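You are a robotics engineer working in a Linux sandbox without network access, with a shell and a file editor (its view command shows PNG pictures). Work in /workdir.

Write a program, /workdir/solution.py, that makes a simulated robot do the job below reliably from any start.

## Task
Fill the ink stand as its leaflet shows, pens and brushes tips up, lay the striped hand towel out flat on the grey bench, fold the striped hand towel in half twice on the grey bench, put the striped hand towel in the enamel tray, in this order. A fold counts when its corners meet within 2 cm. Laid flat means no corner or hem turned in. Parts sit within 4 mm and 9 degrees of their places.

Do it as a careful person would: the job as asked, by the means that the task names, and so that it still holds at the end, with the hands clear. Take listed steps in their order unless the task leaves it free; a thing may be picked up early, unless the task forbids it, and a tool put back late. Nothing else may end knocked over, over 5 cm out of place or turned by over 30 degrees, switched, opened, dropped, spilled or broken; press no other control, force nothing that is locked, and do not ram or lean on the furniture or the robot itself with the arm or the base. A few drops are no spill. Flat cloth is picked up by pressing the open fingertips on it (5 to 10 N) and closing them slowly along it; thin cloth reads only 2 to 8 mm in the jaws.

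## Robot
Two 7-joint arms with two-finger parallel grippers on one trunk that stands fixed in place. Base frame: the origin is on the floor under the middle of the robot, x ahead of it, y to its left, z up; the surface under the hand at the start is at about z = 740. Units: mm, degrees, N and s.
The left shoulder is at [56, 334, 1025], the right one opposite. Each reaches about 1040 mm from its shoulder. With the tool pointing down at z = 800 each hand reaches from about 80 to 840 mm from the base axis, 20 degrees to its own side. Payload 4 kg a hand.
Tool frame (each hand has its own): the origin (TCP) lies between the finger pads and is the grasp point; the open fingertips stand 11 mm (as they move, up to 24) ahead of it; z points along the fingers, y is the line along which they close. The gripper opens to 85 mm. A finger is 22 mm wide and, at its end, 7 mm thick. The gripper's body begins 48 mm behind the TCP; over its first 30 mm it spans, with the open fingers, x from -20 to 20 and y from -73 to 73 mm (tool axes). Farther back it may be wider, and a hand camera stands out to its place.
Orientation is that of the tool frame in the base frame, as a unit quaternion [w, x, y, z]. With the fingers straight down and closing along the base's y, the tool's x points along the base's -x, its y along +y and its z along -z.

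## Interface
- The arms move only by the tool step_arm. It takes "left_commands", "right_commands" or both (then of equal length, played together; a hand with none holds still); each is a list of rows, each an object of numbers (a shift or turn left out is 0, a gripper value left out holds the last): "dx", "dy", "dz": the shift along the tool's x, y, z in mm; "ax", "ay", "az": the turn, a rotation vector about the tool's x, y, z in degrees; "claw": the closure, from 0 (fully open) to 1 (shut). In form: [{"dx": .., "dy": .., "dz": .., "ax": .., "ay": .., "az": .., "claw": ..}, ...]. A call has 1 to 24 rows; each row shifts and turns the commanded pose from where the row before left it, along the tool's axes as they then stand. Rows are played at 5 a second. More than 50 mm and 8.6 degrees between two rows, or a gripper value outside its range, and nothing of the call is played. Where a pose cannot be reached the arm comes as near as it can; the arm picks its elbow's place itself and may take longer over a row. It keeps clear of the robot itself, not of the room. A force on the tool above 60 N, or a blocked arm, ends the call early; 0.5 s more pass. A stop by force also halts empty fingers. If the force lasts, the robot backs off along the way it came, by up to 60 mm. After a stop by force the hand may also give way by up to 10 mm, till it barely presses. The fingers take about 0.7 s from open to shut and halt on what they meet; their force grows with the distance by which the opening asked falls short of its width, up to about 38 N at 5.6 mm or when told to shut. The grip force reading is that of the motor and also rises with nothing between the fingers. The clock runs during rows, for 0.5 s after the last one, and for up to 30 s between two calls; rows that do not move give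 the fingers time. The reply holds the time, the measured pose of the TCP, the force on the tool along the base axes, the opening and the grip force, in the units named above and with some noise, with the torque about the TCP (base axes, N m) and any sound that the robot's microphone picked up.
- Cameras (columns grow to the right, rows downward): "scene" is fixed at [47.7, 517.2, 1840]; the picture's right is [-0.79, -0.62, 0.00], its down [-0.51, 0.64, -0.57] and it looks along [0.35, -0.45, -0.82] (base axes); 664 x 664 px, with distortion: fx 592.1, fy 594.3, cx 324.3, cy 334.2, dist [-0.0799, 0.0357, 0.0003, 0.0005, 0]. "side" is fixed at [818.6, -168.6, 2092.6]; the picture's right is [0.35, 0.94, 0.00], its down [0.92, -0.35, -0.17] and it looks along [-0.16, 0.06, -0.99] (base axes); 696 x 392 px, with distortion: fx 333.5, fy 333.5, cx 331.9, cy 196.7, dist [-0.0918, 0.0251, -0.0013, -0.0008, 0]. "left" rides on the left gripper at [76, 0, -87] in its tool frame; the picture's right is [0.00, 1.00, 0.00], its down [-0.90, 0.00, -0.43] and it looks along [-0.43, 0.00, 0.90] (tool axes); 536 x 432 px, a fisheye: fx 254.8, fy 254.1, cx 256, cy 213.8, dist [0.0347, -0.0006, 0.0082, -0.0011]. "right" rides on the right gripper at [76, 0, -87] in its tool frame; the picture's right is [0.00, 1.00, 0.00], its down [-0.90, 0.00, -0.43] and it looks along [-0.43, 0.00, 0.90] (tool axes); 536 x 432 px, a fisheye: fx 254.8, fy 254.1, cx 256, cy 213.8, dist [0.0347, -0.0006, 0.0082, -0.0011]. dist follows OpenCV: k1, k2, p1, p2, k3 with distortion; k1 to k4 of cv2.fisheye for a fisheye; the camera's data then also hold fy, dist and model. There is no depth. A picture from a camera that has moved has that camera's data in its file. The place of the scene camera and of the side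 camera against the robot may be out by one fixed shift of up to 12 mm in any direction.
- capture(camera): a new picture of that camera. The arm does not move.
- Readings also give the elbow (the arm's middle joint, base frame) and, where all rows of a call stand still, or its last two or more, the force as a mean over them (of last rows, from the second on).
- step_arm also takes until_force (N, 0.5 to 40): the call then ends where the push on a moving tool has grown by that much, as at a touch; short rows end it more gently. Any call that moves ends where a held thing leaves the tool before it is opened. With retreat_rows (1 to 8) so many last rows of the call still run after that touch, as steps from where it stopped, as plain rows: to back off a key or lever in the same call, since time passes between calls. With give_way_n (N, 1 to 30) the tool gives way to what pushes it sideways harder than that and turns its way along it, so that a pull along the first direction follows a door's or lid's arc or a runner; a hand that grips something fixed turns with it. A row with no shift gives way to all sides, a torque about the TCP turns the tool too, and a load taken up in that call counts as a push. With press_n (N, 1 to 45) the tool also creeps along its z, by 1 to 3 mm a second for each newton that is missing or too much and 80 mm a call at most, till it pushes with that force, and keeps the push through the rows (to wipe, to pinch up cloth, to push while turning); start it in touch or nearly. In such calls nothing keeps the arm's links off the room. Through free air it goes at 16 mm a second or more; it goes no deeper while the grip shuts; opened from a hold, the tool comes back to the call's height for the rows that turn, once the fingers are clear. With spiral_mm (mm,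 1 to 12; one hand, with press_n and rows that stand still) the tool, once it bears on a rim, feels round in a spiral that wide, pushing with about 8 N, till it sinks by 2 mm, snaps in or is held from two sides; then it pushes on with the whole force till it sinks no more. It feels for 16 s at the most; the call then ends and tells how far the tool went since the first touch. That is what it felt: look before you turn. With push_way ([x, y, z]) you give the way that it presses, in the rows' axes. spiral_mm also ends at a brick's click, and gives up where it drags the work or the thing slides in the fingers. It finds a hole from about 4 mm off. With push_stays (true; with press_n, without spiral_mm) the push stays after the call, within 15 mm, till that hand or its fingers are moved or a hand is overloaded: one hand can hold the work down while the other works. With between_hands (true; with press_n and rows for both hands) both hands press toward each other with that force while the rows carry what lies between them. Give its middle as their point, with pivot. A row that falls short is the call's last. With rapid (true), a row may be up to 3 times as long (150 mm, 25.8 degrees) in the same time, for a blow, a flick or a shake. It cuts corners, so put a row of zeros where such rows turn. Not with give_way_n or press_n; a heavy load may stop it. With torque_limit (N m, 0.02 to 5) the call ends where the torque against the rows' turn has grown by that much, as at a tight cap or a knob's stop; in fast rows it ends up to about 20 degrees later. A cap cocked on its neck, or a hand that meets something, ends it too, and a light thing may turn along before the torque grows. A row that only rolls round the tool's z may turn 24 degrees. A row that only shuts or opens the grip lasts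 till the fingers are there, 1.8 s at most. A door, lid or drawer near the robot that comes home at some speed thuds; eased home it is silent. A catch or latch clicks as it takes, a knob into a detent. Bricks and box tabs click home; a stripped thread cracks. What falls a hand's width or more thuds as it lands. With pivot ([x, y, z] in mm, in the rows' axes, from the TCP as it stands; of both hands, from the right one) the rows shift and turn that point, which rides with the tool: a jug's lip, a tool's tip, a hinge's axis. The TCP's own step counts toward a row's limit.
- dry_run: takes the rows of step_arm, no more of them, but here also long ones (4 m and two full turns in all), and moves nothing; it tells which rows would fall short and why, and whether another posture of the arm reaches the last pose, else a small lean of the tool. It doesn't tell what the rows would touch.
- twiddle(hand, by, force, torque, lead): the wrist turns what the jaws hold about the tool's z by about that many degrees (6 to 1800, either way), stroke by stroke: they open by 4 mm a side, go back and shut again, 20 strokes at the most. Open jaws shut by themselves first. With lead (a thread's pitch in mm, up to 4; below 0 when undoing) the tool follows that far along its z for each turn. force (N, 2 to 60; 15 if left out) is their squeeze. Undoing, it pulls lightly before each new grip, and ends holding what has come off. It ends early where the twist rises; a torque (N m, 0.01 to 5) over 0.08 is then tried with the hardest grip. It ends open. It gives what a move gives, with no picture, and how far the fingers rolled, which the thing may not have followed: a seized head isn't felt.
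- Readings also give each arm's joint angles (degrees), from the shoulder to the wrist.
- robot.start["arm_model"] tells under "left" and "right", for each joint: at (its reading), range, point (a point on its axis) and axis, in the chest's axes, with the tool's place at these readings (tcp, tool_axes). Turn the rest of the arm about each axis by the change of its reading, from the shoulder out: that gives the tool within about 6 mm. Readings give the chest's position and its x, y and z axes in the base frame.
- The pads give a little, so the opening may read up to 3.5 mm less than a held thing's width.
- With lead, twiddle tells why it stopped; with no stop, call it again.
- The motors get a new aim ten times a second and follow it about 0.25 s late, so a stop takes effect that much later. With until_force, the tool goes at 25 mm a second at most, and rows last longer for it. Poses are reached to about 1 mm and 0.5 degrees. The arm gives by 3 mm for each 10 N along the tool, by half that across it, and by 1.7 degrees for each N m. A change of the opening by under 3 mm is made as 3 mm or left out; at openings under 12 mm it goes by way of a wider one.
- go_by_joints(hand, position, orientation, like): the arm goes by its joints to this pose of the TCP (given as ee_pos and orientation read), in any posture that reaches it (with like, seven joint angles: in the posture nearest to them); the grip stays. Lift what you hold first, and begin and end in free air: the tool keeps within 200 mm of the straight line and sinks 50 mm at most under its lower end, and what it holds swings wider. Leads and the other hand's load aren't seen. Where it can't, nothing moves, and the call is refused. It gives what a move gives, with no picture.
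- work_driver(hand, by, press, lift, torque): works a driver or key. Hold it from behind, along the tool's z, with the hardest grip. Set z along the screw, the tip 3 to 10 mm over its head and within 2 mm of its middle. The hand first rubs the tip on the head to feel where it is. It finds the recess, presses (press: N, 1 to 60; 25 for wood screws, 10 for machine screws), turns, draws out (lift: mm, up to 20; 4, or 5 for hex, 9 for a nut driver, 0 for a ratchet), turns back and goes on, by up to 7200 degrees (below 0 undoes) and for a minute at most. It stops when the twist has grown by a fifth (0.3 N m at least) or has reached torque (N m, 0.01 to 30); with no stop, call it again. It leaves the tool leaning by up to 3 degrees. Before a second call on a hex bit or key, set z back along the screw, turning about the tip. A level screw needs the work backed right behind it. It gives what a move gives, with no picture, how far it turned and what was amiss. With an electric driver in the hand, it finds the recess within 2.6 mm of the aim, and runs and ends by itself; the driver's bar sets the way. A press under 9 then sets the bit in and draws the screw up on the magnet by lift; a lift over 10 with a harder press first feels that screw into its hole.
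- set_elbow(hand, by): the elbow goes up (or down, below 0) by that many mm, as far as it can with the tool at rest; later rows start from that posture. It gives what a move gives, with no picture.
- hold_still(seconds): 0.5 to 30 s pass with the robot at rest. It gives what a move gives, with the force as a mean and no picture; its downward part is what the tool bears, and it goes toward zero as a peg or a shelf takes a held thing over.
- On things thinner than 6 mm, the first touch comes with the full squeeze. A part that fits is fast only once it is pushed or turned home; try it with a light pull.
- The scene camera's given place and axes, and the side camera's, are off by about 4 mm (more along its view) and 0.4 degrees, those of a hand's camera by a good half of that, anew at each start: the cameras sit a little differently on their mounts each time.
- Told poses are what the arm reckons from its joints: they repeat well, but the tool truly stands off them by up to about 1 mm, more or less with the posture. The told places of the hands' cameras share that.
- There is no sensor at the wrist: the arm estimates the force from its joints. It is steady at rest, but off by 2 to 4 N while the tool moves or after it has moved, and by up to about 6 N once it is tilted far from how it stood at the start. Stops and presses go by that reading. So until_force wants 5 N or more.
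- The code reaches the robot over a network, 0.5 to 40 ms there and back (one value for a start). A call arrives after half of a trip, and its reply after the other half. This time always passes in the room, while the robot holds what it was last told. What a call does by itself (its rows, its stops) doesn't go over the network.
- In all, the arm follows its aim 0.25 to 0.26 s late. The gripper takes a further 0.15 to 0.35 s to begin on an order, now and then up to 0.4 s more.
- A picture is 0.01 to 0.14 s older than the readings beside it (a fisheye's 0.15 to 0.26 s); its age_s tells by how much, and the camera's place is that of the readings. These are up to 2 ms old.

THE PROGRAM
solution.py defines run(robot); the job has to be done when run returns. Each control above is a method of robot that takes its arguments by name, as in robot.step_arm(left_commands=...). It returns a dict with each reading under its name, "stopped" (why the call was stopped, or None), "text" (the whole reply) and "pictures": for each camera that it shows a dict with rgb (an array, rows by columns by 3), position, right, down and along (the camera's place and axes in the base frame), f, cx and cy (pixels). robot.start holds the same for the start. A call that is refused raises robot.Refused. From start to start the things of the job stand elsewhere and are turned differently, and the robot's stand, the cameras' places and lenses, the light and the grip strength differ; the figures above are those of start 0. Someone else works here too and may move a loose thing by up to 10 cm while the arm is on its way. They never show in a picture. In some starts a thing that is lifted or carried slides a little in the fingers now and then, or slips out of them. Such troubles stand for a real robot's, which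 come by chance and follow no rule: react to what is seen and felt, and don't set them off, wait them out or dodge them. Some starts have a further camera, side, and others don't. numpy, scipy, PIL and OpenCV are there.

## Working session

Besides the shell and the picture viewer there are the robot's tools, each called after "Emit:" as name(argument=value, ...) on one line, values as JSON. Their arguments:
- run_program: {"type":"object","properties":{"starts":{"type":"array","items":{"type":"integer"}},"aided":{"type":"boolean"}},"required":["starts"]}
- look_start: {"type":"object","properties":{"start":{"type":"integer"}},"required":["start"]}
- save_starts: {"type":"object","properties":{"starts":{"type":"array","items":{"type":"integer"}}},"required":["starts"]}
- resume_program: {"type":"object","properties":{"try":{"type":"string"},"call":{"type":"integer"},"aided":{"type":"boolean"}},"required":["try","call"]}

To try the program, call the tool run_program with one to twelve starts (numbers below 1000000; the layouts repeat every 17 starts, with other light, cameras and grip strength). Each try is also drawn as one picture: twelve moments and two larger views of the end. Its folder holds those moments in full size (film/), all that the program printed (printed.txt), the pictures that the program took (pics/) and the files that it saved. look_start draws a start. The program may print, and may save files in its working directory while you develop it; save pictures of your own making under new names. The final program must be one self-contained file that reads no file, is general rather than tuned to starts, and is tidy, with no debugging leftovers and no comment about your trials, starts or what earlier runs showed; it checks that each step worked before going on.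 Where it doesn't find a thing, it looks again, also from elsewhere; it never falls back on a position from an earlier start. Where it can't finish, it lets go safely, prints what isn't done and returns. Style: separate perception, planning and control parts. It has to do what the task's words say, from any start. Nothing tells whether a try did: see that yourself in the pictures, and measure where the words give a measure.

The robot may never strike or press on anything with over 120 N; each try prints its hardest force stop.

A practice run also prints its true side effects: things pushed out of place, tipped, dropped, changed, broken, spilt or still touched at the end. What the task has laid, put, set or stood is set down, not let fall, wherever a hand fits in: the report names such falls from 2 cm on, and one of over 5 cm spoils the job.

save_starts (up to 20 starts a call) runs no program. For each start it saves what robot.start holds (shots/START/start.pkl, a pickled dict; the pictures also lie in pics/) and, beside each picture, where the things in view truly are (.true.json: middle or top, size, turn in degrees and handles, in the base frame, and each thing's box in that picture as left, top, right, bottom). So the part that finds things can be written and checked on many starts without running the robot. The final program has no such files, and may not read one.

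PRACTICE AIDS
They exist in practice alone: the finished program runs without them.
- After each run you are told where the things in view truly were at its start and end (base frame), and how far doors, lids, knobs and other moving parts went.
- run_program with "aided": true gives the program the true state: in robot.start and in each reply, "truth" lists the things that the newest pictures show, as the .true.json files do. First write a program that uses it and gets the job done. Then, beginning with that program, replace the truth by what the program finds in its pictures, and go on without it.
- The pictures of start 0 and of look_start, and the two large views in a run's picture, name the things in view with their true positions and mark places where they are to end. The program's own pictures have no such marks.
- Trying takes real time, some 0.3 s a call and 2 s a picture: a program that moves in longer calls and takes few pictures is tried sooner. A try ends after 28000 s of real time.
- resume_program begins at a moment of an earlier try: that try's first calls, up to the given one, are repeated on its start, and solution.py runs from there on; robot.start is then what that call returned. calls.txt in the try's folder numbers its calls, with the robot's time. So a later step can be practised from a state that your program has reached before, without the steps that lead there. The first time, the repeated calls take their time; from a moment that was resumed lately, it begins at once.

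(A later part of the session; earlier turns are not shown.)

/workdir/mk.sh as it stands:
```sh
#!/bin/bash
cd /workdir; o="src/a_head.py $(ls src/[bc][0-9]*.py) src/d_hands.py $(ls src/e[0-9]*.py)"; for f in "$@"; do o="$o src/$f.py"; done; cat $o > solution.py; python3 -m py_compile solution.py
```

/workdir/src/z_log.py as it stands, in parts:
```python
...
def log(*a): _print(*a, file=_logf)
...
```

```bash
cd /workdir && cat src/e1_work.py src/e2_stand.py src/z_log.py src/y2.py tl.py
```

```text
class Unfinished(Exception):
    """A step of the job could not be done."""


class Worker:
    """Looking and moving about over the bench, for all steps of the job."""

    PARKED = {"left": Pose(np.array([380.0, 490.0, 1080.0]), tool_axes(-20.0)),
              "right": Pose(np.array([420.0, -390.0, 1080.0]), tool_axes(15.0))}

    def __init__(self, robot):
        self.hands = Hands(robot)
        self.mount_error = {hand: np.zeros(6) for hand in HANDS}
        self.bench_tone = {hand: None for hand in HANDS}
        self.scene = None

    def look(self, hand):
        """A picture is a little older than its readings, so the arm first comes to rest."""
        hands = self.hands
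        hands.rest()
        view = View(hands.picture(hand), hands.pose(hand), hands.opening(hand), self.mount_error[hand], self.bench_tone[hand])
        if self.bench_tone[hand] is None:
            self.bench_tone[hand] = view.bench_tone
        return view

    def route(self, hand, goal, relief, load=None, margin=22.0):
        """Waypoints to a goal: up as far as the things on the way ask for, across, and down."""
        hands, start = self.hands, self.hands.aim[hand]
        points = hand_points(85.0) if load is None else np.vstack([hand_points(40.0), load])
        across = [start.at_height(BENCH_Z)] + hands.line(hand, start.at_height(BENCH_Z), goal.at_height(BENCH_Z), hands.rows_needed(hand, start, goal, 8.0))
        level = BENCH_Z + margin - min(relief.clearance(pose, points) for pose in across) if relief else 1060.0
        waypoints = [start.at_height(level)] if start.point[2] < level else []
        return waypoints + ([goal.at_height(level)] if goal.point[2] < level else []) + [goal]

    def make_way_for(self, hand, relief):
        other = "left" if hand == "right" else "right"
        if np.linalg.norm(self.hands.aim[other].point - self.PARKED[other].point) > 20.0:
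            self.hands.move(other, *self.route(other, self.PARKED[other], relief))

    def travel(self, hand, goal, relief, load=None, opening=None):
        """Move one hand with the other out of its way; tell whether it arrived."""
        self.make_way_for(hand, relief)
        stopped = self.hands.move(hand, *self.route(hand, goal, relief, load), opening=opening)
        return stopped is None and np.linalg.norm(self.hands.pose(hand).point - goal.point) < 8.0

    def look_down(self, hand, point, height, relief, **options):
        pose = viewpoint(hand, relief, point, height, **options)
        if pose is None:
            return None
        load = options.get("load")
        self.travel(hand, pose, relief, load, opening=85.0 if load is None else None)
        return self.look(hand)

    def survey(self, aside=0.0):
        """Look over the whole bench from three places; `aside` shifts them for another try."""
        hands = self.hands
        relief = Relief(self.scene) if self.scene else None
        left, right, middle = (camera_above(hand, (x + 0.4 * aside, y + aside), 440.0, 0.0, 15.0)
                               for hand, x, y in (("left", 480.0, 280.0), ("right", 480.0, -350.0), ("right", 490.0, -70.0)))
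        hands.move("right", *self.route("right", right, relief), opening=85.0)
        hands.move("left", *self.route("left", left, relief), opening=85.0)
        views = [self.look("left"), self.look("right")]
        hands.follow({"left": [self.PARKED["left"]], "right": [middle]})
        views.append(self.look("right"))
        self.scene = read_scene(views, self.scene.seated if self.scene else set())
        return self.scene

    def pinch(self, tools, opening, inward=None):
        """Press the open fingertips on the cloth and close them slowly; tell whether every hand has hold of it.

        `inward` gives for each hand a level shift, made while the jaws close.
        """
        hands, rows = self.hands, int(opening / 6.0) + 1
        hands.follow({hand: [tool] for hand, tool in tools.items()}, until_force=10.0)
        hands.stay(tools, 3, press_n=7.0)
        shares = np.arange(1, rows + 1) / rows
        paths = {hand: [hands.aim[hand].shifted(at(inward[hand], 0.0) * share if inward else 0.0) for share in shares] for hand in tools}
        hands.play(paths, opening * (1.0 - shares), press_n=7.0)
        if max(hands.opening(hand) for hand in tools) > 4.5:
            hands.stay(tools, 4, opening=0.0, press_n=3.0)
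        hands.follow({hand: [hands.aim[hand].shifted(UP * 12.0)] for hand in tools})
        hands.forget_press(tools)
        return all(0.5 < hands.opening(hand) < 18.0 for hand in tools)


class StandFiller:
    """The first step: every part into its seat, in the leaflet's order."""

    def __init__(self, worker):
        self.worker, self.hands = worker, worker.hands
        self.calibrated = False

    @property
    def scene(self):
        return self.worker.scene

    def run(self):
        for attempt in range(4):
            if self.scene.stand is None and attempt:
                self.worker.survey(aside=40.0 * (-1) ** attempt)
            elif towel_in_the_way(self.scene):
                self.move_towel_aside()
        if self.scene.stand is None:
            raise Unfinished("the ink stand was not found")
        self.calibrate()
        for _ in range(3):
            for part in PARTS:
                if part not in self.scene.seated:
                    self.seat(part)
            if self.check():
                return
        raise Unfinished("not in the ink stand: " + ", ".join(part.name for part in PARTS if part not in self.scene.seated))

    def move_towel_aside(self):
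        worker, hands, scene = self.worker, self.hands, self.scene
        relief, (place, along) = Relief(scene), towel_siding(scene)
        for handle in towel_handles(scene):
            facings = [heading(at(handle, 0.0) - shoulder("right")) + turned for turned in (0.0, 45.0, -45.0, 90.0, -90.0)]
            tools = [Pose(at(handle, BENCH_Z + 28.0), tool_axes(facing)) for facing in facings]
            solid = Relief(scene, towel=False)
            tool = max(tools, key=lambda tool: min(4.0, solid.clearance(tool, hand_points(45.0))))
            if not (reachable("right", tool) and worker.travel("right", tool.at_height(BENCH_Z + 115.0), relief, opening=40.0)):
                continue
            hands.move("right", tool.at_height(BENCH_Z + 45.0), until_force=8.0)
            if hands.pose("right").point[2] < BENCH_Z + 56.0 and worker.pinch({"right": tool}, 40.0):
                high = BENCH_Z + 430.0
                over = Pose(at(place - along * 15.0, high), tool_axes(heading(at(place, 0.0) - shoulder("right"))))
                if hands.move("right", tool.at_height(high), over, step=25.0) is None:
                    hands.move("right", over.at_height(BENCH_Z + 200.0), Pose(at(place + along * 35.0, BENCH_Z + 55.0), over.axes), step=25.0)
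                break
            hands.move("right", tool.at_height(BENCH_Z + 115.0), opening=40.0)
        hands.stay(["right"], 2, opening=55.0)
        worker.survey()

    def find_stand_in(self, view):
        """Fit the stand in one view, from where it was or else from where its colour shows."""
        rough = find_stand(Plan.around([view], self.scene.stand.point, 260.0, STAND_TOP, 2.0))
        fits = [fit_stand([view], start) for start in (self.scene.stand, rough) if start is not None]
        stand, _, agreeing = max(fits, key=lambda fit: fit[2])
        return stand if agreeing > 0.22 else None

    def look_at_stand(self, load=None):
        """Update the stand's frame from a close look; return that view, or None."""
        for higher in (0.0, 90.0, 40.0):
            stand = self.scene.stand
            view = self.worker.look_down("right", stand.point, 215.0 + higher, Relief(self.scene), facing=stand.yaw, load=load)
            found = self.find_stand_in(view) if view else None
            if found is not None:
                self.scene.stand = found
                if distance(found.point, stand.point) < 30.0:
                    return view
        return None

    def calibrate(self):
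        """Find how the right camera sits on its mount, from views of the empty stand."""
        worker = self.worker
        for _ in range(3):
            first = self.look_at_stand()
            stand, relief = self.scene.stand, Relief(self.scene)
            views = [first] + [worker.look_down("right", stand.place(shift), height, relief, facing=stand.yaw + turned)
                               for shift, height, turned in (((-10, 0, 0), 215.0, 90.0), ((-20, 0, 0), 300.0, 0.0), ((-15, -20, 0), 230.0, -75.0))]
            stand, error, agreeing = fit_stand([view for view in views if view is not None], stand, calibrate=True)
            note("calibrate", stand, error, agreeing)
            if agreeing > 0.3:
                self.scene.stand, worker.mount_error["right"] = stand, error
                return

    def examine(self, part, spot):
        """The frame of a part near `spot`, from two close looks; None if it does not show there."""
        worker, relief = self.worker, Relief(self.scene)
        for _ in range(3):
            hand = "right" if distance(spot, shoulder("right")) < 690.0 else "left"
            options = {"facing": 90.0, "tilts": (25.0, 10.0, 0.0)} if part.shape is PEN and hand == "right" else {}
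            first = worker.look_down(hand, spot, 225.0, relief, **options)
            if first is None:
                return None
            spots = loose_spots(part, [first], self.scene, spot - 140.0, spot + 140.0)
            seen = min(spots[:2], key=lambda other: distance(other, spot), default=spot)
            if distance(seen, spot) > 35.0:
                spot = seen
                continue
            beside = Pose(first.tool.point + first.tool.axes[:, 0] * 60.0, first.tool.axes)
            if not (reachable(hand, beside) and relief.clearance(beside, hand_points(85.0)) > 15.0):
                beside = first.tool.shifted(-first.tool.axes[:, 0] * 45.0 + UP * 25.0)
            self.hands.move(hand, beside)
            frame = fit_part(part, [first, worker.look(hand)], seen)
            note("examine", part, frame)
            if frame is not None:
                self.scene.spots[part] = [frame.place(UP * min(part.shape.height / 2, PEN_SHAFT / 2))[:2]]
                return frame
            if not spots:
                return None
        return None

    def locate(self, part):
        """Look for a part where it was; then survey again, from elsewhere, and under the towel."""
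        for attempt in range(4):
            if attempt == 2 and self.scene.towel is not None:
                self.move_towel_aside()
            elif attempt:
                stand = self.scene.stand
                self.worker.survey(aside=(0.0, 45.0, -45.0)[attempt - 1])
                self.scene.stand = self.scene.stand or stand
            for spot in list(self.scene.spots.get(part, []))[:3]:
                frame = self.examine(part, spot)
                if frame is not None:
                    return frame
        return None

    def seat(self, part):
        """Take a part to its seat. One that lies badly, or is out of the right hand's reach, is first set down anew."""
        for _ in range(9):
            frame = self.locate(part)
            if frame is None:
                return
            scene, middle = self.scene, frame.place(UP * part.shape.height / 2)
            if tilt_of(frame) < 8.0 and np.linalg.norm(frame.point - scene.seat_of(part).point) < 7.0:
                scene.seated.add(part)
                return
            relief, floor = Relief(scene, without=part), scene.floor_under(middle)
            if tilt_of(frame) < 45.0 and part.shape is not PEN:
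                floors = {scene.floor_under(middle + at(way(angle) * 19.0, 0.0)) for angle in range(0, 360, 45)}
                level = len(floors) == 1 and tilt_of(frame) < 5.0
                if level and abs(frame.point[2] - floor) < 9.0:
                    frame = frame.at_height(floor)
                choices = [(standing_grips("right", part), "seat" if level else "stand"), (standing_grips("left", part), "stand")]
            else:
                frame = on_its_side(frame)
                choices = [(lying_grips("right", part, frame, floor, True), "seat" if part.shape is PEN else "stand")]
                if part.shape is not PEN:
                    choices.append((lying_grips("left", part, frame, floor, True), "stand"))
                choices += [(lying_grips(hand, part, frame, floor, False), "lay") for hand in ("right", "left")]
            plans = [(best_grip(grips, frame, relief, least), then) for least in (-1.0, -25.0) for grips, then in choices]
            grip, then = next((plan for plan in plans if plan[0] is not None), (None, None))
            note("plan", part, grip and grip.hand, then)
            if grip is None or not self.pick(grip, frame, relief):
                continue
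            if then == "seat" and self.insert(grip):
                scene.seated.add(part)
                return
            if self.holds(grip):
                self.set_down(grip, lying=then == "lay" or part.shape is PEN)
            else:
                scene.spots[part] = [self.hands.pose(grip.hand).point[:2]]

    def holds(self, grip):
        width = grip.part.shape.width
        return width - 3.5 < self.hands.opening(grip.hand) < width + 3.5

    def pick(self, grip, frame, relief):
        hands, hand, tool = self.hands, grip.hand, grip.tool_for(frame)
        above = tool.shifted(UP * (25.0 if grip.part.shape is PEN else 42.0))
        if not self.worker.travel(hand, above, relief, opening=grip.opening):
            return False
        hands.move(hand, tool, until_force=9.0)
        if hands.pose(hand).point[2] < tool.point[2] + 6.0:
            grip.tool = Pose(frame.local(hands.aim[hand].point), grip.tool.axes)
            hands.stay([hand], 3, opening=0.0)
            if self.holds(grip):
                hands.move(hand, tool.shifted(UP * 14.0), step=14.0)
                if self.holds(grip):
                    return True
        hands.stay([hand], 2, opening=grip.opening)
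        hands.move(hand, above.shifted(UP * 20.0))
        return False

    def let_go(self, grip):
        """Open a little and leave the part without brushing it."""
        hands, hand = self.hands, grip.hand
        hands.stay([hand], 3, opening=grip.part.shape.width + 13.0)
        tool = hands.aim[hand]
        upright = tilt_of(grip.part_in(tool)) < 45.0
        back = -tool.axes[:, 2] * 48.0 if upright else UP * 45.0
        hands.move(hand, tool.shifted(back), step=16.0)

    def set_down(self, grip, lying):
        """Put the held part on a bare place of the bench."""
        hands, hand, part = self.hands, grip.hand, grip.part
        relief, tried = Relief(self.scene, without=part), []
        for _ in range(3):
            frame = resting_place(grip, relief, hands.aim[hand].point, BENCH_Z + part.shape.width / 2, lying, tried)
            if frame is None:
                break
            tool = grip.tool_for(frame)
            tried.append(frame.place(UP * min(part.shape.height, PEN_SHAFT) / 2)[:2])
            self.worker.travel(hand, tool.shifted(UP * 22.0), relief, grip.load)
            if not self.holds(grip):
                self.scene.spots[part] = [hands.pose(hand).point[:2]]
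                return
            self.scene.spots[part] = [tried[-1]]
            hands.move(hand, tool.shifted(-UP * 12.0), until_force=6.0)
            if hands.pose(hand).point[2] < tool.point[2] + 14.0:
                self.let_go(grip)
                return
        hands.move(hand, hands.aim[hand].at_height(BENCH_Z + 20.0), until_force=6.0)
        self.let_go(grip)

    def insert(self, grip):
        """Lower the held part into its seat, feeling for it if it lands on the rim; tell whether it is in."""
        hands, hand, part = self.hands, grip.hand, grip.part

        def depth():
            return STAND_TOP - grip.part_in(hands.pose(hand)).point[2]

        for spiral in (4.0, 7.0):
            if self.look_at_stand(grip.load) is None or not self.holds(grip):
                return False
            relief = Relief(self.scene, without=part)
            frame = seating_frame(grip, self.scene, relief, hands.opening(hand))
            if frame is None:
                return False
            tool = grip.tool_for(frame)
            over = tool.shifted(UP * (STAND_TOP - SEAT_Z + 12.0))
            if not (self.worker.travel(hand, over, relief, grip.load) and self.holds(grip)):
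                return False
            down = [float(value) for value in tool.axes.T @ -UP]
            hands.move(hand, tool.shifted(-UP * 5.0), until_force=6.0)
            note("touch", part, depth())
            if self.holds(grip) and -10.0 < depth() < 13.0:
                hands.stay([hand], 3, press_n=9.0, spiral_mm=spiral, push_way=down)
                note("spiral", part, depth())
            if not self.holds(grip):
                return False
            if depth() > 13.0:
                self.let_go(grip)
                note("seated", part)
                return True
            hands.move(hand, hands.aim[hand].shifted(UP * 30.0), step=15.0)
            hands.forget_press([hand])
        return False

    def check(self):
        """Look at the filled stand from its front; whatever does not show in its seat is no longer counted in."""
        scene = self.scene
        self.look_at_stand()
        view = self.worker.look_down("right", scene.stand.place([-75.0, 0.0, 0.0]), 330.0, Relief(scene), facing=scene.stand.yaw, tilts=(20.0, 10.0, 0.0))
        for part in list(scene.seated):
            if view is not None and not shows_seated(view, scene, part):
                note("not seated", part)
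                scene.seated.discard(part)
                scene.spots[part] = [scene.seat_of(part).point[:2]]
        return len(scene.seated) == len(PARTS)


import sys as _sys, os as _os, re as _re, pickle as _pickle, time as _time
np.set_printoptions(precision=1, suppress=True, linewidth=220)
_logf = open('log.txt', 'w', buffering=1)
_print = print
def log(*a): _print(*a, file=_logf)
try: RUN, START = [int(a) for a in _re.findall(r'\d+', _os.path.basename(_os.getcwd()))[:2]]
except Exception: RUN = START = 0
class Spy:
    def __init__(s, robot):
        s.r = robot; s.start = robot.start; s.Refused = robot.Refused; s.n = 0; s.T = {}; s.last = robot.start; s.note(robot.start); s.t0 = _time.time()
    def note(s, o):
        for t in o.get('truth') or []: s.T[t['name']] = t
    def step_arm(s, **k):
        o = s.r.step_arm(**k); s.n += 1; s.note(o); s.last = o
        opt = {a: (np.round(b, 2).tolist()) for a, b in k.items() if not a.endswith('_commands')}
        for h in HANDS:
            if h + '_commands' in k:
                ex = [l[:110] for l in o['text'].split('\n') if ('out of reach' in l or 'first touch' in l or 'sound' in l or 'short' in l or 'clear of' in l)]
                el = o[h + '_elbow']; s.wall = s.T['grey bench']['top'][1] - 590 if 'grey bench' in s.T else -9999
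                if el[2] < 1000 or el[1] < s.wall + 130: ex.append('ELBOW %s' % el)
                log('  #%d t%.0f %s' % (s.n, o['t'], h[0].upper()), len(k[h + '_commands']), np.array(o[h + '_ee_pos']), 'w%.1f' % o[h + '_gripper_width'], 'F', np.array(o[h + '_wrist_force']), opt or '', (o['stopped'] or '')[8:90], *ex)
        return o
    def capture(s, camera):
        o = s.r.capture(camera=camera); s.n += 1; s.note(o)
        rec = {k: v for k, v in s.last.items() if k.endswith(('_pos', '_orientation', '_width', 'angles'))}
        rec['truth'] = o.get('truth'); rec['tag'] = _sys._getframe(3).f_code.co_name + '<' + _sys._getframe(4).f_code.co_name; W = getattr(s, 'worker', None)
        if W and camera in HANDS: rec['mount'] = W.mount_error[camera]; rec['bench'] = W.bench_tone[camera]
        _pickle.dump(rec, open('cap%03d.pkl' % s.n, 'wb'))
        log('  #%d cap' % s.n, camera, rec['tag'], 'wall %.0f' % (_time.time() - s.t0))
        return o
    def __getattr__(s, n):
        f = getattr(s.r, n)
        def g(**k):
            o = f(**k); s.n += 1; s.note(o); s.last = {**s.last, **o}
            if n != 'hold_still': log('  #%d' % s.n, n, {a: b for a, b in k.items() if not a.endswith('_commands')}); return o
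        return g

def note(what, *a):
    T = SPY.T; out = []; part = None
    for x in a:
        if isinstance(x, Part): part = x; out.append(x.colour)
        elif isinstance(x, Pose):
            t = T.get(part.name if part else 'ink stand')
            c = x.place(UP * part.shape.height / 2) if part else x.point - UP * 13
            out.append('%s yaw %.1f tilt %.0f' % (c, x.yaw, tilt_of(x)))
            if t: out.append('ERR %s %.1f' % (c - t['centre'], wrap(x.yaw - t['yaw'], 90)))
        elif isinstance(x, np.ndarray): out.append(np.array2string(x, precision=2))
        elif isinstance(x, float): out.append('%.2f' % x)
        else: out.append(x)
    if what == 'examine': out.append('c%.2f' % getattr(fit_part, 'miss', 0))
    if part and what in ('touch', 'spiral', 'seated', 'not seated') and part.name in T and 'ink stand' in T:
        t, st = T[part.name], T['ink stand']; F = level_frame(st['centre'], SEAT_Z + part.shape.height / 2, st['yaw'] + 90)
        out.append('TRUE off %s yaw %d tilt %d stand %s %s' % (F.local(t['centre']) - at(part.seat, 0), t['yaw'] - st['yaw'], t['tilt'], st['centre'][:2], st['yaw']))
    log('*', what, *out)
def run(robot):
    global SPY
    SPY=robot=Spy(robot); W=robot.worker=Worker(robot)
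    W.survey()
    try: StandFiller(W).run(); log('* DONE')
    except Unfinished as e: log('* UNFINISHED',e)
    W.survey()
import glob,pickle,json,os,sys,re
from PIL import Image
for _f in ['a_head']+sorted(os.path.basename(f)[:-3] for f in glob.glob('/workdir/src/[bc][0-9]*.py')): exec(compile(open('/workdir/src/%s.py'%_f).read(),_f,'exec'))
np.set_printoptions(precision=2,suppress=True,linewidth=220)
def caps(run,start):
    d='/workdir/runs/%03d_start%d/'%(run,start)
    P=sorted(f for f in glob.glob(d+'pics/*.png') if '/000_' not in f); C=sorted(glob.glob(d+'cap*.pkl'),key=lambda f:int(re.findall(r'cap(\d+)',f)[0]))
    P=sorted(P,key=lambda f:int(os.path.basename(f).split('_')[0]))[-len(C):] if C else []
    out=[]
    for p,c in zip(P,C):
        r=pickle.load(open(c,'rb')); r['file']=p; r['hand']=p.split('_')[-1][:-4]; r['n']=int(re.findall(r'cap(\d+)',c)[0]); r['T']={t['name']:t for t in r['truth'] or []}; out.append(r)
    return out
def mkview(r,bench=None,mount=None):
    pic=json.load(open(r['file'].replace('.png','.json'))); pic['rgb']=np.array(Image.open(r['file']).convert('RGB')); h=r['hand']
    w,x,y,z=r[h+'_orientation']
    v=View(pic,Pose(np.array(r[h+'_ee_pos']),Rotation.from_quat([x,y,z,w]).as_matrix()),r[h+'_gripper_width'],r.get('mount') if mount is None else mount,r.get('bench') if bench is None else bench); v.rec=r; return v
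def views(run,start,want=None):
    B={}; out=[]
    for r in caps(run,start):
        if r['hand'] not in HANDS: continue
        if want and r['hand'] in B and not want(r): continue
        v=mkview(r,B.get(r['hand'])); B.setdefault(r['hand'],v.bench_tone)
        if not want or want(r): out.append(v)
    return out
def tone_rgb(t):
    g=t[...,0]-(t[...,1]+t[...,2])/3; return np.uint8(np.clip(np.exp(np.stack([g+t[...,1],g,g+t[...,2]],-1))*125,0,255))
def show(ims,out='/workdir/v/a.png',cols=4,flip=False):
    ims=[i[::-1,::-1] if flip else i for i in ims]
    h=max(i.shape[0] for i in ims); w=max(i.shape[1] for i in ims); W=np.zeros((h*((len(ims)+cols-1)//cols),w*cols,3),np.uint8)
    for k,i in enumerate(ims): W[k//cols*h:k//cols*h+i.shape[0],k%cols*w:k%cols*w+i.shape[1]]=i
    Image.fromarray(W).save(out)
S13=[0,1,2,3,4,7,8,10,12,13,14,16]
```

```bash
cd /workdir && ./mk.sh z_log y2
```

```text
(no output)
```

Emit:
run_program(starts=[0,11,14], aided=true)

```text
start 0: the program crashed; ended at 12 s after 3 calls; force stops 0; side effects: none; picture: runs/014_start0/film.png
truly, at the start (base frame, mm): ink stand middle [611.0, -91.0, 753.0], turned -88.0 degrees; black ink bottle middle [573.0, 121.0, 767.0], turned 173.0 degrees; red ink bottle middle [510.0, 210.0, 776.0], turned 140.0 degrees; blue ink bottle middle [513.0, 38.0, 767.0], turned 111.0 degrees; rinsing pot middle [354.0, 93.0, 766.0], turned 96.0 degrees; green dip pen middle [400.0, 264.0, 764.0], turned 0.0 degrees; orange dip pen middle [314.0, 264.0, 764.0], turned 0.0 degrees; purple ink brush middle [443.0, 264.0, 764.0], turned 0.0 degrees; yellow ink brush middle [357.0, 264.0, 764.0], turned 0.0 degrees; striped hand towel middle [462.0, -129.0, 759.0], its own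 corners [[419.0, -226.0, 741.0], [402.0, -89.0, 741.0], [450.0, -117.0, 813.0], [540.0, -206.0, 741.0]], 27% lying open; grey bench top [636.0, -66.0, 740.0], turned -90.0 degrees; towel tray top [411.0, -347.0, 744.0], turned -81.0 degrees; pen board middle [446.0, 264.0, 749.0], turned -90.0 degrees; enamel tray middle [411.0, -347.0, 752.0], turned -81.0 degrees
truly, at the end (base frame, mm): ink stand middle [611.0, -91.0, 753.0], turned -88.0 degrees; black ink bottle middle [573.0, 121.0, 767.0], turned 173.0 degrees; red ink bottle middle [510.0, 210.0, 776.0], turned 140.0 degrees; blue ink bottle middle [513.0, 38.0, 767.0], turned 111.0 degrees; rinsing pot middle [354.0, 93.0, 766.0], turned 96.0 degrees; green dip pen middle [400.0, 264.0, 764.0], turned 0.0 degrees; orange dip pen middle [314.0, 264.0, 764.0], turned 0.0 degrees; purple ink brush middle [443.0, 264.0, 764.0], turned 0.0 degrees; yellow ink brush middle [357.0, 264.0, 764.0], turned 0.0 degrees; striped hand towel middle [462.0, -129.0, 759.0], its own corners [[419.0, -226.0, 741.0], [402.0, -89.0, 741.0], [450.0, -117.0, 813.0], [540.0, -206.0, 741.0]], 27% lying open; grey bench top [636.0, -66.0, 740.0], turned -90.0 degrees; towel tray top [411.0, -347.0, 744.0], turned -81.0 degrees; enamel tray middle [411.0, -347.0, 752.0], turned -81.0 degrees; pen board middle [446.0, 264.0, 749.0], turned -90.0 degrees
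Traceback (most recent call last):
  File "solution.py", line 1526, in run
    W.survey()
    ~~~~~~~~^^
  File "solution.py", line 1186, in survey
    views = [self.look("left"), self.look("right")]
             ~~~~~~~~~^^^^^^^^
  File "solution.py", line 1144, in look
    hands.rest()
    ~~~~~~~~~~^^
  File "solution.py", line 1057, in rest
    self.reading = {**self.reading, **self.robot.hold_still(seconds=seconds)}
                   ^^^^^^^^^^^^^^^^^^^^^^^^^^^^^^^^^^^^^^^^^^^^^^^^^^^^^^^^^^
TypeError: 'NoneType' object is not a mapping

start 11: the program crashed; ended at 12 s after 3 calls; force stops 0; side effects: none; picture: runs/014_start11/film.png
truly, at the start (base frame, mm): ink stand middle [573.0, -140.0, 753.0], turned -103.0 degrees; black ink bottle middle [708.0, 122.0, 767.0], turned 176.0 degrees; red ink bottle middle [535.0, 140.0, 776.0], turned -122.0 degrees; blue ink bottle middle [587.0, 68.0, 767.0], turned 63.0 degrees; rinsing pot middle [325.0, 352.0, 766.0], turned -106.0 degrees; green dip pen middle [350.0, 214.0, 764.0], turned 0.0 degrees; orange dip pen middle [264.0, 214.0, 764.0], turned 0.0 degrees; purple ink brush middle [393.0, 214.0, 764.0], turned 0.0 degrees; yellow ink brush middle [307.0, 214.0, 764.0], turned 0.0 degrees; striped hand towel middle [353.0, -84.0, 760.0], its own corners [[292.0, -169.0, 742.0], [297.0, -38.0, 741.0], [370.0, -78.0, 821.0], [424.0, -144.0, 741.0]], 26% lying open; grey bench top [586.0, -116.0, 740.0], turned -90.0 degrees; towel tray top [357.0, -412.0, 744.0], turned -80.0 degrees; pen board middle [396.0, 214.0, 749.0], turned -90.0 degrees; enamel tray middle [357.0, -412.0, 752.0], turned -80.0 degrees; ink stand leaflet middle [799.0, -137.0, 873.0], turned -101.0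 degrees
truly, at the end (base frame, mm): ink stand middle [573.0, -140.0, 753.0], turned -103.0 degrees; black ink bottle middle [708.0, 122.0, 767.0], turned 176.0 degrees; red ink bottle middle [535.0, 140.0, 776.0], turned -122.0 degrees; blue ink bottle middle [587.0, 68.0, 767.0], turned 63.0 degrees; rinsing pot middle [325.0, 352.0, 766.0], turned -106.0 degrees; green dip pen middle [350.0, 214.0, 764.0], turned 0.0 degrees; orange dip pen middle [264.0, 214.0, 764.0], turned 0.0 degrees; purple ink brush middle [393.0, 214.0, 764.0], turned 0.0 degrees; yellow ink brush middle [307.0, 214.0, 764.0], turned 0.0 degrees; striped hand towel middle [353.0, -84.0, 760.0], its own corners [[292.0, -169.0, 742.0], [297.0, -38.0, 741.0], [370.0, -78.0, 821.0], [424.0, -144.0, 741.0]], 26% lying open; grey bench top [586.0, -116.0, 740.0], turned -90.0 degrees; towel tray top [357.0, -412.0, 744.0], turned -80.0 degrees; pen board middle [396.0, 214.0, 749.0], turned -90.0 degrees; enamel tray middle [357.0, -412.0, 752.0], turned -80.0 degrees
Traceback (most recent call last):
  File "solution.py", line 1526, in run
    W.survey()
    ~~~~~~~~^^
  File "solution.py", line 1186, in survey
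    views = [self.look("left"), self.look("right")]
             ~~~~~~~~~^^^^^^^^
  File "solution.py", line 1144, in look
    hands.rest()
    ~~~~~~~~~~^^
  File "solution.py", line 1057, in rest
    self.reading = {**self.reading, **self.robot.hold_still(seconds=seconds)}
                   ^^^^^^^^^^^^^^^^^^^^^^^^^^^^^^^^^^^^^^^^^^^^^^^^^^^^^^^^^^
TypeError: 'NoneType' object is not a mapping

start 14: the program crashed; ended at 13 s after 5 calls; force stops 0; side effects: none; picture: runs/014_start14/film.png
truly, at the start (base frame, mm): ink stand middle [558.0, -126.0, 753.0], turned -83.0 degrees; black ink bottle middle [425.0, 54.0, 767.0], turned -86.0 degrees; red ink bottle middle [486.0, 359.0, 756.0], turned 1.0 degrees; blue ink bottle middle [596.0, 103.0, 767.0], turned -174.0 degrees; rinsing pot middle [532.0, 232.0, 775.0], turned -121.0 degrees; green dip pen middle [350.0, 214.0, 764.0], turned 0.0 degrees; orange dip pen middle [264.0, 214.0, 764.0], turned 0.0 degrees; purple ink brush middle [393.0, 214.0, 764.0], turned 0.0 degrees; yellow ink brush middle [307.0, 214.0, 764.0], turned 0.0 degrees; striped hand towel middle [357.0, -59.0, 759.0], its own corners [[297.0, -148.0, 741.0], [290.0, -10.0, 741.0], [347.0, -76.0, 792.0], [429.0, -133.0, 741.0]], 27% lying open; grey bench top [586.0, -116.0, 740.0], turned -90.0 degrees; towel tray top [365.0, -411.0, 744.0], turned -93.0 degrees; ink stand leaflet middle [800.0, -123.0, 873.0], turned -85.0 degrees; pen board middle [396.0, 214.0, 749.0], turned -90.0 degrees; enamel tray middle [365.0, -411.0, 752.0], turned -93.0 degrees
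truly, at the end (base frame, mm): ink stand middle [558.0, -126.0, 753.0], turned -83.0 degrees; black ink bottle middle [425.0, 54.0, 767.0], turned -86.0 degrees; red ink bottle middle [486.0, 359.0, 756.0], turned 1.0 degrees; blue ink bottle middle [596.0, 103.0, 767.0], turned -174.0 degrees; rinsing pot middle [532.0, 232.0, 775.0], turned -121.0 degrees; green dip pen middle [350.0, 214.0, 764.0], turned 0.0 degrees; orange dip pen middle [264.0, 214.0, 764.0], turned 0.0 degrees; purple ink brush middle [393.0, 214.0, 764.0], turned 0.0 degrees; yellow ink brush middle [307.0, 214.0, 764.0], turned 0.0 degrees; striped hand towel middle [357.0, -59.0, 759.0], its own corners [[297.0, -148.0, 741.0], [290.0, -10.0, 741.0], [347.0, -76.0, 792.0], [429.0, -133.0, 741.0]], 27% lying open; grey bench top [586.0, -116.0, 740.0], turned -90.0 degrees; towel tray top [365.0, -411.0, 744.0], turned -93.0 degrees; pen board middle [396.0, 214.0, 749.0], turned -90.0 degrees; enamel tray middle [365.0, -411.0, 752.0], turned -93.0 degrees
Traceback (most recent call last):
  File "solution.py", line 1526, in run
    W.survey()
    ~~~~~~~~^^
  File "solution.py", line 1186, in survey
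    views = [self.look("left"), self.look("right")]
             ~~~~~~~~~^^^^^^^^
  File "solution.py", line 1144, in look
    hands.rest()
    ~~~~~~~~~~^^
  File "solution.py", line 1057, in rest
    self.reading = {**self.reading, **self.robot.hold_still(seconds=seconds)}
                   ^^^^^^^^^^^^^^^^^^^^^^^^^^^^^^^^^^^^^^^^^^^^^^^^^^^^^^^^^^
TypeError: 'NoneType' object is not a mapping
```

```bash
cd /workdir && python3 - <<'E'
s=open('src/z_log.py').read()
s=s.replace("if not a.endswith('_commands')}); return o\n        return g","if not a.endswith('_commands')})\n            return o\n        return g")
open('src/z_log.py','w').write(s)
s=open('src/y2.py').read()
s=s.replace("    except Unfinished as e: log('* UNFINISHED',e)\n","    except Unfinished as e: log('* UNFINISHED',e)\n    except Exception:\n        import traceback; log('* CRASH', traceback.format_exc()); return\n")
open('src/y2.py','w').write(s)
E
./mk.sh z_log y2
```

```text
(no output)
```

Emit:
run_program(starts=[0,11,14], aided=true)

```text
start 0: the program ran to its end; ended at 1660 s after 807 calls; force stops 0; side effects: none; picture: runs/015_start0/film.png
truly, at the start (base frame, mm): ink stand middle [611.0, -91.0, 753.0], turned -88.0 degrees; black ink bottle middle [573.0, 121.0, 767.0], turned 173.0 degrees; red ink bottle middle [510.0, 210.0, 776.0], turned 140.0 degrees; blue ink bottle middle [513.0, 38.0, 767.0], turned 111.0 degrees; rinsing pot middle [354.0, 93.0, 766.0], turned 96.0 degrees; green dip pen middle [400.0, 264.0, 764.0], turned 0.0 degrees; orange dip pen middle [314.0, 264.0, 764.0], turned 0.0 degrees; purple ink brush middle [443.0, 264.0, 764.0], turned 0.0 degrees; yellow ink brush middle [357.0, 264.0, 764.0], turned 0.0 degrees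; striped hand towel middle [462.0, -129.0, 759.0], its own corners [[419.0, -226.0, 741.0], [402.0, -89.0, 741.0], [450.0, -117.0, 813.0], [540.0, -206.0, 741.0]], 27% lying open; grey bench top [636.0, -66.0, 740.0], turned -90.0 degrees; towel tray top [411.0, -347.0, 744.0], turned -81.0 degrees; pen board middle [446.0, 264.0, 749.0], turned -90.0 degrees; enamel tray middle [411.0, -347.0, 752.0], turned -81.0 degrees
truly, at the end (base frame, mm): ink stand middle [649.0, -218.0, 753.0], turned -141.0 degrees; black ink bottle middle [704.0, -151.0, 773.0], turned 39.0 degrees; red ink bottle middle [662.0, -185.0, 773.0], turned 39.0 degrees; blue ink bottle middle [620.0, -219.0, 773.0], turned 39.0 degrees; rinsing pot middle [575.0, -254.0, 772.0], turned -13.0 degrees; green dip pen middle [688.0, -377.0, 746.0], turned 0.0 degrees; orange dip pen middle [692.0, -227.0, 821.0], turned 108.0 degrees; purple ink brush middle [649.0, -256.0, 821.0], turned 126.0 degrees; yellow ink brush middle [605.0, -291.0, 821.0], turned 97.0 degrees; striped hand towel middle [462.0, -129.0, 759.0], its own corners [[419.0, -226.0, 741.0], [402.0, -89.0, 741.0], [450.0, -117.0, 813.0], [540.0, -206.0, 741.0]], 27% lying open; grey bench top [636.0, -66.0, 740.0], turned -90.0 degrees; towel tray top [411.0, -347.0, 744.0], turned -81.0 degrees; pen board middle [446.0, 264.0, 749.0], turned -90.0 degrees; enamel tray middle [411.0, -347.0, 752.0], turned -81.0 degrees

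start 11: the program ran to its end; ended at 1513 s after 1036 calls; force stops 1, the hardest at 60 N; side effects: pressed on window wall with the arm or base; picture: runs/015_start11/film.png
truly, at the start (base frame, mm): ink stand middle [573.0, -140.0, 753.0], turned -103.0 degrees; black ink bottle middle [708.0, 122.0, 767.0], turned 176.0 degrees; red ink bottle middle [535.0, 140.0, 776.0], turned -122.0 degrees; blue ink bottle middle [587.0, 68.0, 767.0], turned 63.0 degrees; rinsing pot middle [325.0, 352.0, 766.0], turned -106.0 degrees; green dip pen middle [350.0, 214.0, 764.0], turned 0.0 degrees; orange dip pen middle [264.0, 214.0, 764.0], turned 0.0 degrees; purple ink brush middle [393.0, 214.0, 764.0], turned 0.0 degrees; yellow ink brush middle [307.0, 214.0, 764.0], turned 0.0 degrees; striped hand towel middle [353.0, -84.0, 760.0], its own corners [[292.0, -169.0, 742.0], [297.0, -38.0, 741.0], [370.0, -78.0, 821.0], [424.0, -144.0, 741.0]], 26% lying open; grey bench top [586.0, -116.0, 740.0], turned -90.0 degrees; towel tray top [357.0, -412.0, 744.0], turned -80.0 degrees; pen board middle [396.0, 214.0, 749.0], turned -90.0 degrees; enamel tray middle [357.0, -412.0, 752.0], turned -80.0 degrees; ink stand leaflet middle [799.0, -137.0, 873.0], turned -101.0 degrees
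truly, at the end (base frame, mm): ink stand middle [594.0, -165.0, 753.0], turned -107.0 degrees; black ink bottle middle [602.0, -79.0, 773.0], turned 73.0 degrees; red ink bottle middle [586.0, -131.0, 773.0], turned 163.0 degrees; blue ink bottle middle [570.0, -183.0, 773.0], turned -17.0 degrees; rinsing pot middle [554.0, -237.0, 772.0], turned 163.0 degrees; green dip pen middle [648.0, -94.0, 821.0], turned -107.0 degrees; orange dip pen middle [384.0, -151.0, 752.0], turned 43.0 degrees; purple ink brush middle [598.0, -303.0, 746.0], turned 134.0 degrees; yellow ink brush middle [579.0, -302.0, 754.0], turned -67.0 degrees; striped hand towel middle [340.0, -86.0, 755.0], its own corners [[266.0, -166.0, 742.0], [285.0, -31.0, 741.0], [341.0, -103.0, 783.0], [414.0, -143.0, 742.0]], 28% lying open; grey bench top [586.0, -116.0, 740.0], turned -90.0 degrees; towel tray top [357.0, -412.0, 744.0], turned -80.0 degrees; pen board middle [397.0, 214.0, 749.0], turned -90.0 degrees; ink stand leaflet middle [799.0, -137.0, 873.0], turned -101.0 degrees

start 14: the program ran to its end; ended at 453 s after 243 calls; force stops 0; side effects: pressed on window wall with the arm or base; picture: runs/015_start14/film.png
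truly, at the start (base frame, mm): ink stand middle [558.0, -126.0, 753.0], turned -83.0 degrees; black ink bottle middle [425.0, 54.0, 767.0], turned -86.0 degrees; red ink bottle middle [486.0, 359.0, 756.0], turned 1.0 degrees; blue ink bottle middle [596.0, 103.0, 767.0], turned -174.0 degrees; rinsing pot middle [532.0, 232.0, 775.0], turned -121.0 degrees; green dip pen middle [350.0, 214.0, 764.0], turned 0.0 degrees; orange dip pen middle [264.0, 214.0, 764.0], turned 0.0 degrees; purple ink brush middle [393.0, 214.0, 764.0], turned 0.0 degrees; yellow ink brush middle [307.0, 214.0, 764.0], turned 0.0 degrees; striped hand towel middle [357.0, -59.0, 759.0], its own corners [[297.0, -148.0, 741.0], [290.0, -10.0, 741.0], [347.0, -76.0, 792.0], [429.0, -133.0, 741.0]], 27% lying open; grey bench top [586.0, -116.0, 740.0], turned -90.0 degrees; towel tray top [365.0, -411.0, 744.0], turned -93.0 degrees; ink stand leaflet middle [800.0, -123.0, 873.0], turned -85.0 degrees; pen board middle [396.0, 214.0, 749.0], turned -90.0 degrees; enamel tray middle [365.0, -411.0, 752.0], turned -93.0 degrees
truly, at the end (base frame, mm): ink stand middle [571.0, -123.0, 753.0], turned -90.0 degrees; black ink bottle middle [553.0, -39.0, 773.0], turned -90.0 degrees; red ink bottle middle [554.0, -93.0, 773.0], turned 90.0 degrees; blue ink bottle middle [554.0, -147.0, 773.0], turned -180.0 degrees; rinsing pot middle [554.0, -203.0, 772.0], turned 166.0 degrees; green dip pen middle [601.0, -39.0, 821.0], turned 162.0 degrees; orange dip pen middle [601.0, -93.0, 821.0], turned 86.0 degrees; purple ink brush middle [602.0, -147.0, 821.0], turned 151.0 degrees; yellow ink brush middle [602.0, -203.0, 821.0], turned 157.0 degrees; striped hand towel middle [357.0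, -59.0, 759.0], its own corners [[297.0, -148.0, 741.0], [290.0, -10.0, 741.0], [347.0, -76.0, 792.0], [429.0, -133.0, 741.0]], 27% lying open; grey bench top [586.0, -116.0, 740.0], turned -90.0 degrees; towel tray top [365.0, -411.0, 744.0], turned -93.0 degrees; pen board middle [396.0, 214.0, 749.0], turned -90.0 degrees; ink stand leaflet middle [800.0, -123.0, 873.0], turned -85.0 degrees
```

```bash
cd /workdir; grep '^\*' runs/015_start14/log.txt | cut -c1-190; grep -c ELBOW runs/015_start14/log.txt; grep ELBOW runs/015_start14/log.txt | cut -c1-200 | head -20; tail -3 runs/015_start14/log.txt
```

```text
* calibrate [ 557.5 -125.1  753. ] yaw 6.6 tilt 0 ERR [-0.5  0.9  0. ] -0.4 [ 0.99  0.38  1.38  0.23 -0.1   0.02] 0.67
* examine black [424.8  54.9 764.9] yaw 4.4 tilt 0 ERR [-0.2  0.9 -2.1] 0.4 c0.61
* plan black right seat
* touch black 19.30 TRUE off [0.2 0.8 0.5] yaw 0 tilt 0 stand [558.0, -126.0] -83.0
* seated black TRUE off [ 0.2  0.8 -0.5] yaw 0 tilt 0 stand [558.0, -126.0] -83.0
* examine red [489.4 358.8 757.3] yaw 0.0 tilt 90 ERR [ 3.4 -0.2  1.3] -1.0 c0.65
* plan red left stand
* examine red [491.4  57.  764.4] yaw 0.3 tilt 0 ERR [-0.6  1.  -2.6] 0.3 c0.68
* plan red right seat
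* touch red 18.80 TRUE off [0.  0.  0.5] yaw 180 tilt 0 stand [557.0, -125.0] -84.0
* seated red TRUE off [ 0.   0.  -0.5] yaw 180 tilt 0 stand [557.0, -125.0] -84.0
* examine blue [598.7 102.5 768.9] yaw 5.5 tilt 0 ERR [ 2.7 -0.5  1.9] -0.5 c0.57
* plan blue right seat
* touch blue -0.40 TRUE off [-2.5  1.  19.5] yaw -89 tilt 0 stand [557.0, -125.0] -84.0
* spiral blue 19.50 TRUE off [ 0.4 -0.3 -0.5] yaw -90 tilt 0 stand [556.0, -124.0] -84.0
* seated blue TRUE off [ 0.4 -0.3 -0.5] yaw -90 tilt 0 stand [556.0, -124.0] -84.0
* examine white [534.2 231.4 775. ] yaw 0.0 tilt 0 ERR [ 2.2 -0.6  0. ] 31.0 c0.57
* plan white left stand
* examine white [523.8  59.2 766. ] yaw 0.0 tilt 0 ERR [-0.2  1.2  0. ] -29.0 c0.57
* plan white right seat
* touch white 20.10 TRUE off [-0.4  0.5  0. ] yaw 254 tilt 0 stand [556.0, -124.0] -84.0
* seated white TRUE off [-1.4  0.6  0. ] yaw 254 tilt 0 stand [556.0, -124.0] -84.0
* examine green [349.8 214.2 760.1] yaw 0.0 tilt 90 ERR [-0.2  0.2 -3.9] 0.0 c0.84
* plan green right seat
* touch green 3.67 TRUE off [ 1.1  1.2 17. ] yaw 240 tilt 0 stand [556.0, -124.0] -84.0
* spiral green 22.66 TRUE off [0.5 0.7 0. ] yaw 251 tilt 0 stand [556.0, -124.0] -85.0
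* seated green TRUE off [0.5 0.7 0. ] yaw 251 tilt 0 stand [556.0, -124.0] -85.0
* examine orange [263.7 214.1 760.5] yaw 0.0 tilt 90 ERR [-0.3  0.1 -3.5] 0.0 c0.71
* plan orange right seat
* touch orange 0.97 TRUE off [ 2.5 -2.7 20. ] yaw 220 tilt 0 stand [556.0, -124.0] -85.0
* spiral orange 4.49 TRUE off [-10.5   4.7  19. ] yaw 210 tilt 11 stand [561.0, -123.0] -86.0
* touch orange 4.33 TRUE off [ 1.3  1.9 19. ] yaw 179 tilt 11 stand [561.0, -123.0] -86.0
* spiral orange 7.18 TRUE off [-15.5  -3.2  20. ] yaw 181 tilt 3 stand [570.0, -122.0] -89.0
* examine orange [ 574.5 -321.   744.2] yaw 0.0 tilt 90 ERR [-1.5  2.  -1.8] 0.0 c0.84
* plan orange right seat
* touch orange 16.63 TRUE off [ 0.5 -0.5  5. ] yaw 177 tilt 1 stand [570.0, -122.0] -89.0
* seated orange TRUE off [-0.5 -0.5  0. ] yaw 176 tilt 0 stand [570.0, -122.0] -89.0
* examine purple [392.7 214.3 760.3] yaw 0.0 tilt 90 ERR [-0.3  0.3 -3.7] 0.0 c0.83
* plan purple right seat
* touch purple 20.89 TRUE off [ 0.6 -0.5  0. ] yaw 240 tilt 0 stand [570.0, -122.0] -89.0
* seated purple TRUE off [-0.4 -0.5  0. ] yaw 240 tilt 0 stand [570.0, -122.0] -89.0
* examine yellow [306.7 214.6 761. ] yaw 0.0 tilt 90 ERR [-0.3  0.6 -3. ] 0.0 c0.74
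* plan yellow right seat
* touch yellow 4.56 TRUE off [ 0.6 -1.5 16. ] yaw 240 tilt 1 stand [570.0, -122.0] -89.0
* spiral yellow 21.83 TRUE off [ 2. -1.  0.] yaw 247 tilt 1 stand [571.0, -123.0] -90.0
* seated yellow TRUE off [1. 0. 0.] yaw 247 tilt 0 stand [571.0, -123.0] -90.0
* DONE
10
  #169 t319 R 24 [ 441.4 -199.3  866.3] w11.2 F [-2.2 -0.2 -0.3]  in row 24 (right hand): the arm was blocked (upper arm on something outside); the  ELBOW [265.9, -648.1, 1207.9]
  #170 t323 R 3 [ 437.  -206.6  824.1] w11.2 F [-2.8 -2.  -0.8] {'until_force': 6.0} in row 2 (right hand): the arm was blocked (upper arm on something outside); the c ELBOW [276.0, -647.9, 1197.0]
  #171 t325 R 8 [ 495.8 -248.7  844.1] w11.2 F [-0.5 -0.7  0.2]  in row 5 (right hand): the arm was blocked (upper arm on something outside); the c ELBOW [276.1, -647.1, 1199.2]
  #172 t331 R 4 [ 572.8 -302.8  764.3] w11.2 F [-2.3 -2.8  1.9] {'until_force': 6.0} in row 4 (right hand): the force on the tool changed by as much as was asked; the  ELBOW [314.0, -657.1, 1100.0]
  #173 t333 R 3 [ 572.7 -303.1  764.2] w25.3 F [-2.3 -1.   2.2]   ELBOW [314.0, -657.1, 1100.0]
  #174 t334 R 3 [ 572.4 -304.1  809.1] w25.3 F [-1.5 -1.1 -1. ]   ELBOW [306.1, -654.0, 1131.9]
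  #181 t340 R 4 [ 573.9 -309.1  790.8] w28.0 F [-1.5 -1.5  1.2]   ELBOW [309.1, -657.0, 1115.1]
  #182 t342 R 1 [ 574.6 -308.7  766.2] w28.0 F [-1.1 -2.1 -0.2] {'until_force': 9.0}  ELBOW [313.7, -657.2, 1098.8]
  #183 t344 R 3 [ 574.2 -308.4  765.8] w12.8 F [-1.  -2.4  0.4]   ELBOW [313.7, -657.2, 1098.8]
  #184 t344 R 1 [ 574.  -308.9  778.3] w12.8 F [-1.7  0.9  0.2]   ELBOW [312.1, -657.2, 1109.1]
  #241 t452 L 7 [ 380.9  490.8 1078.9] w85.1 F [-1.4  0.8 -0.4]  
  #241 t452 R 7 [ 441.   -73.6 1073.3] w84.8 F [ 0.1 -0.8  0.7]  
  #243 cap right survey<run wall 744
```

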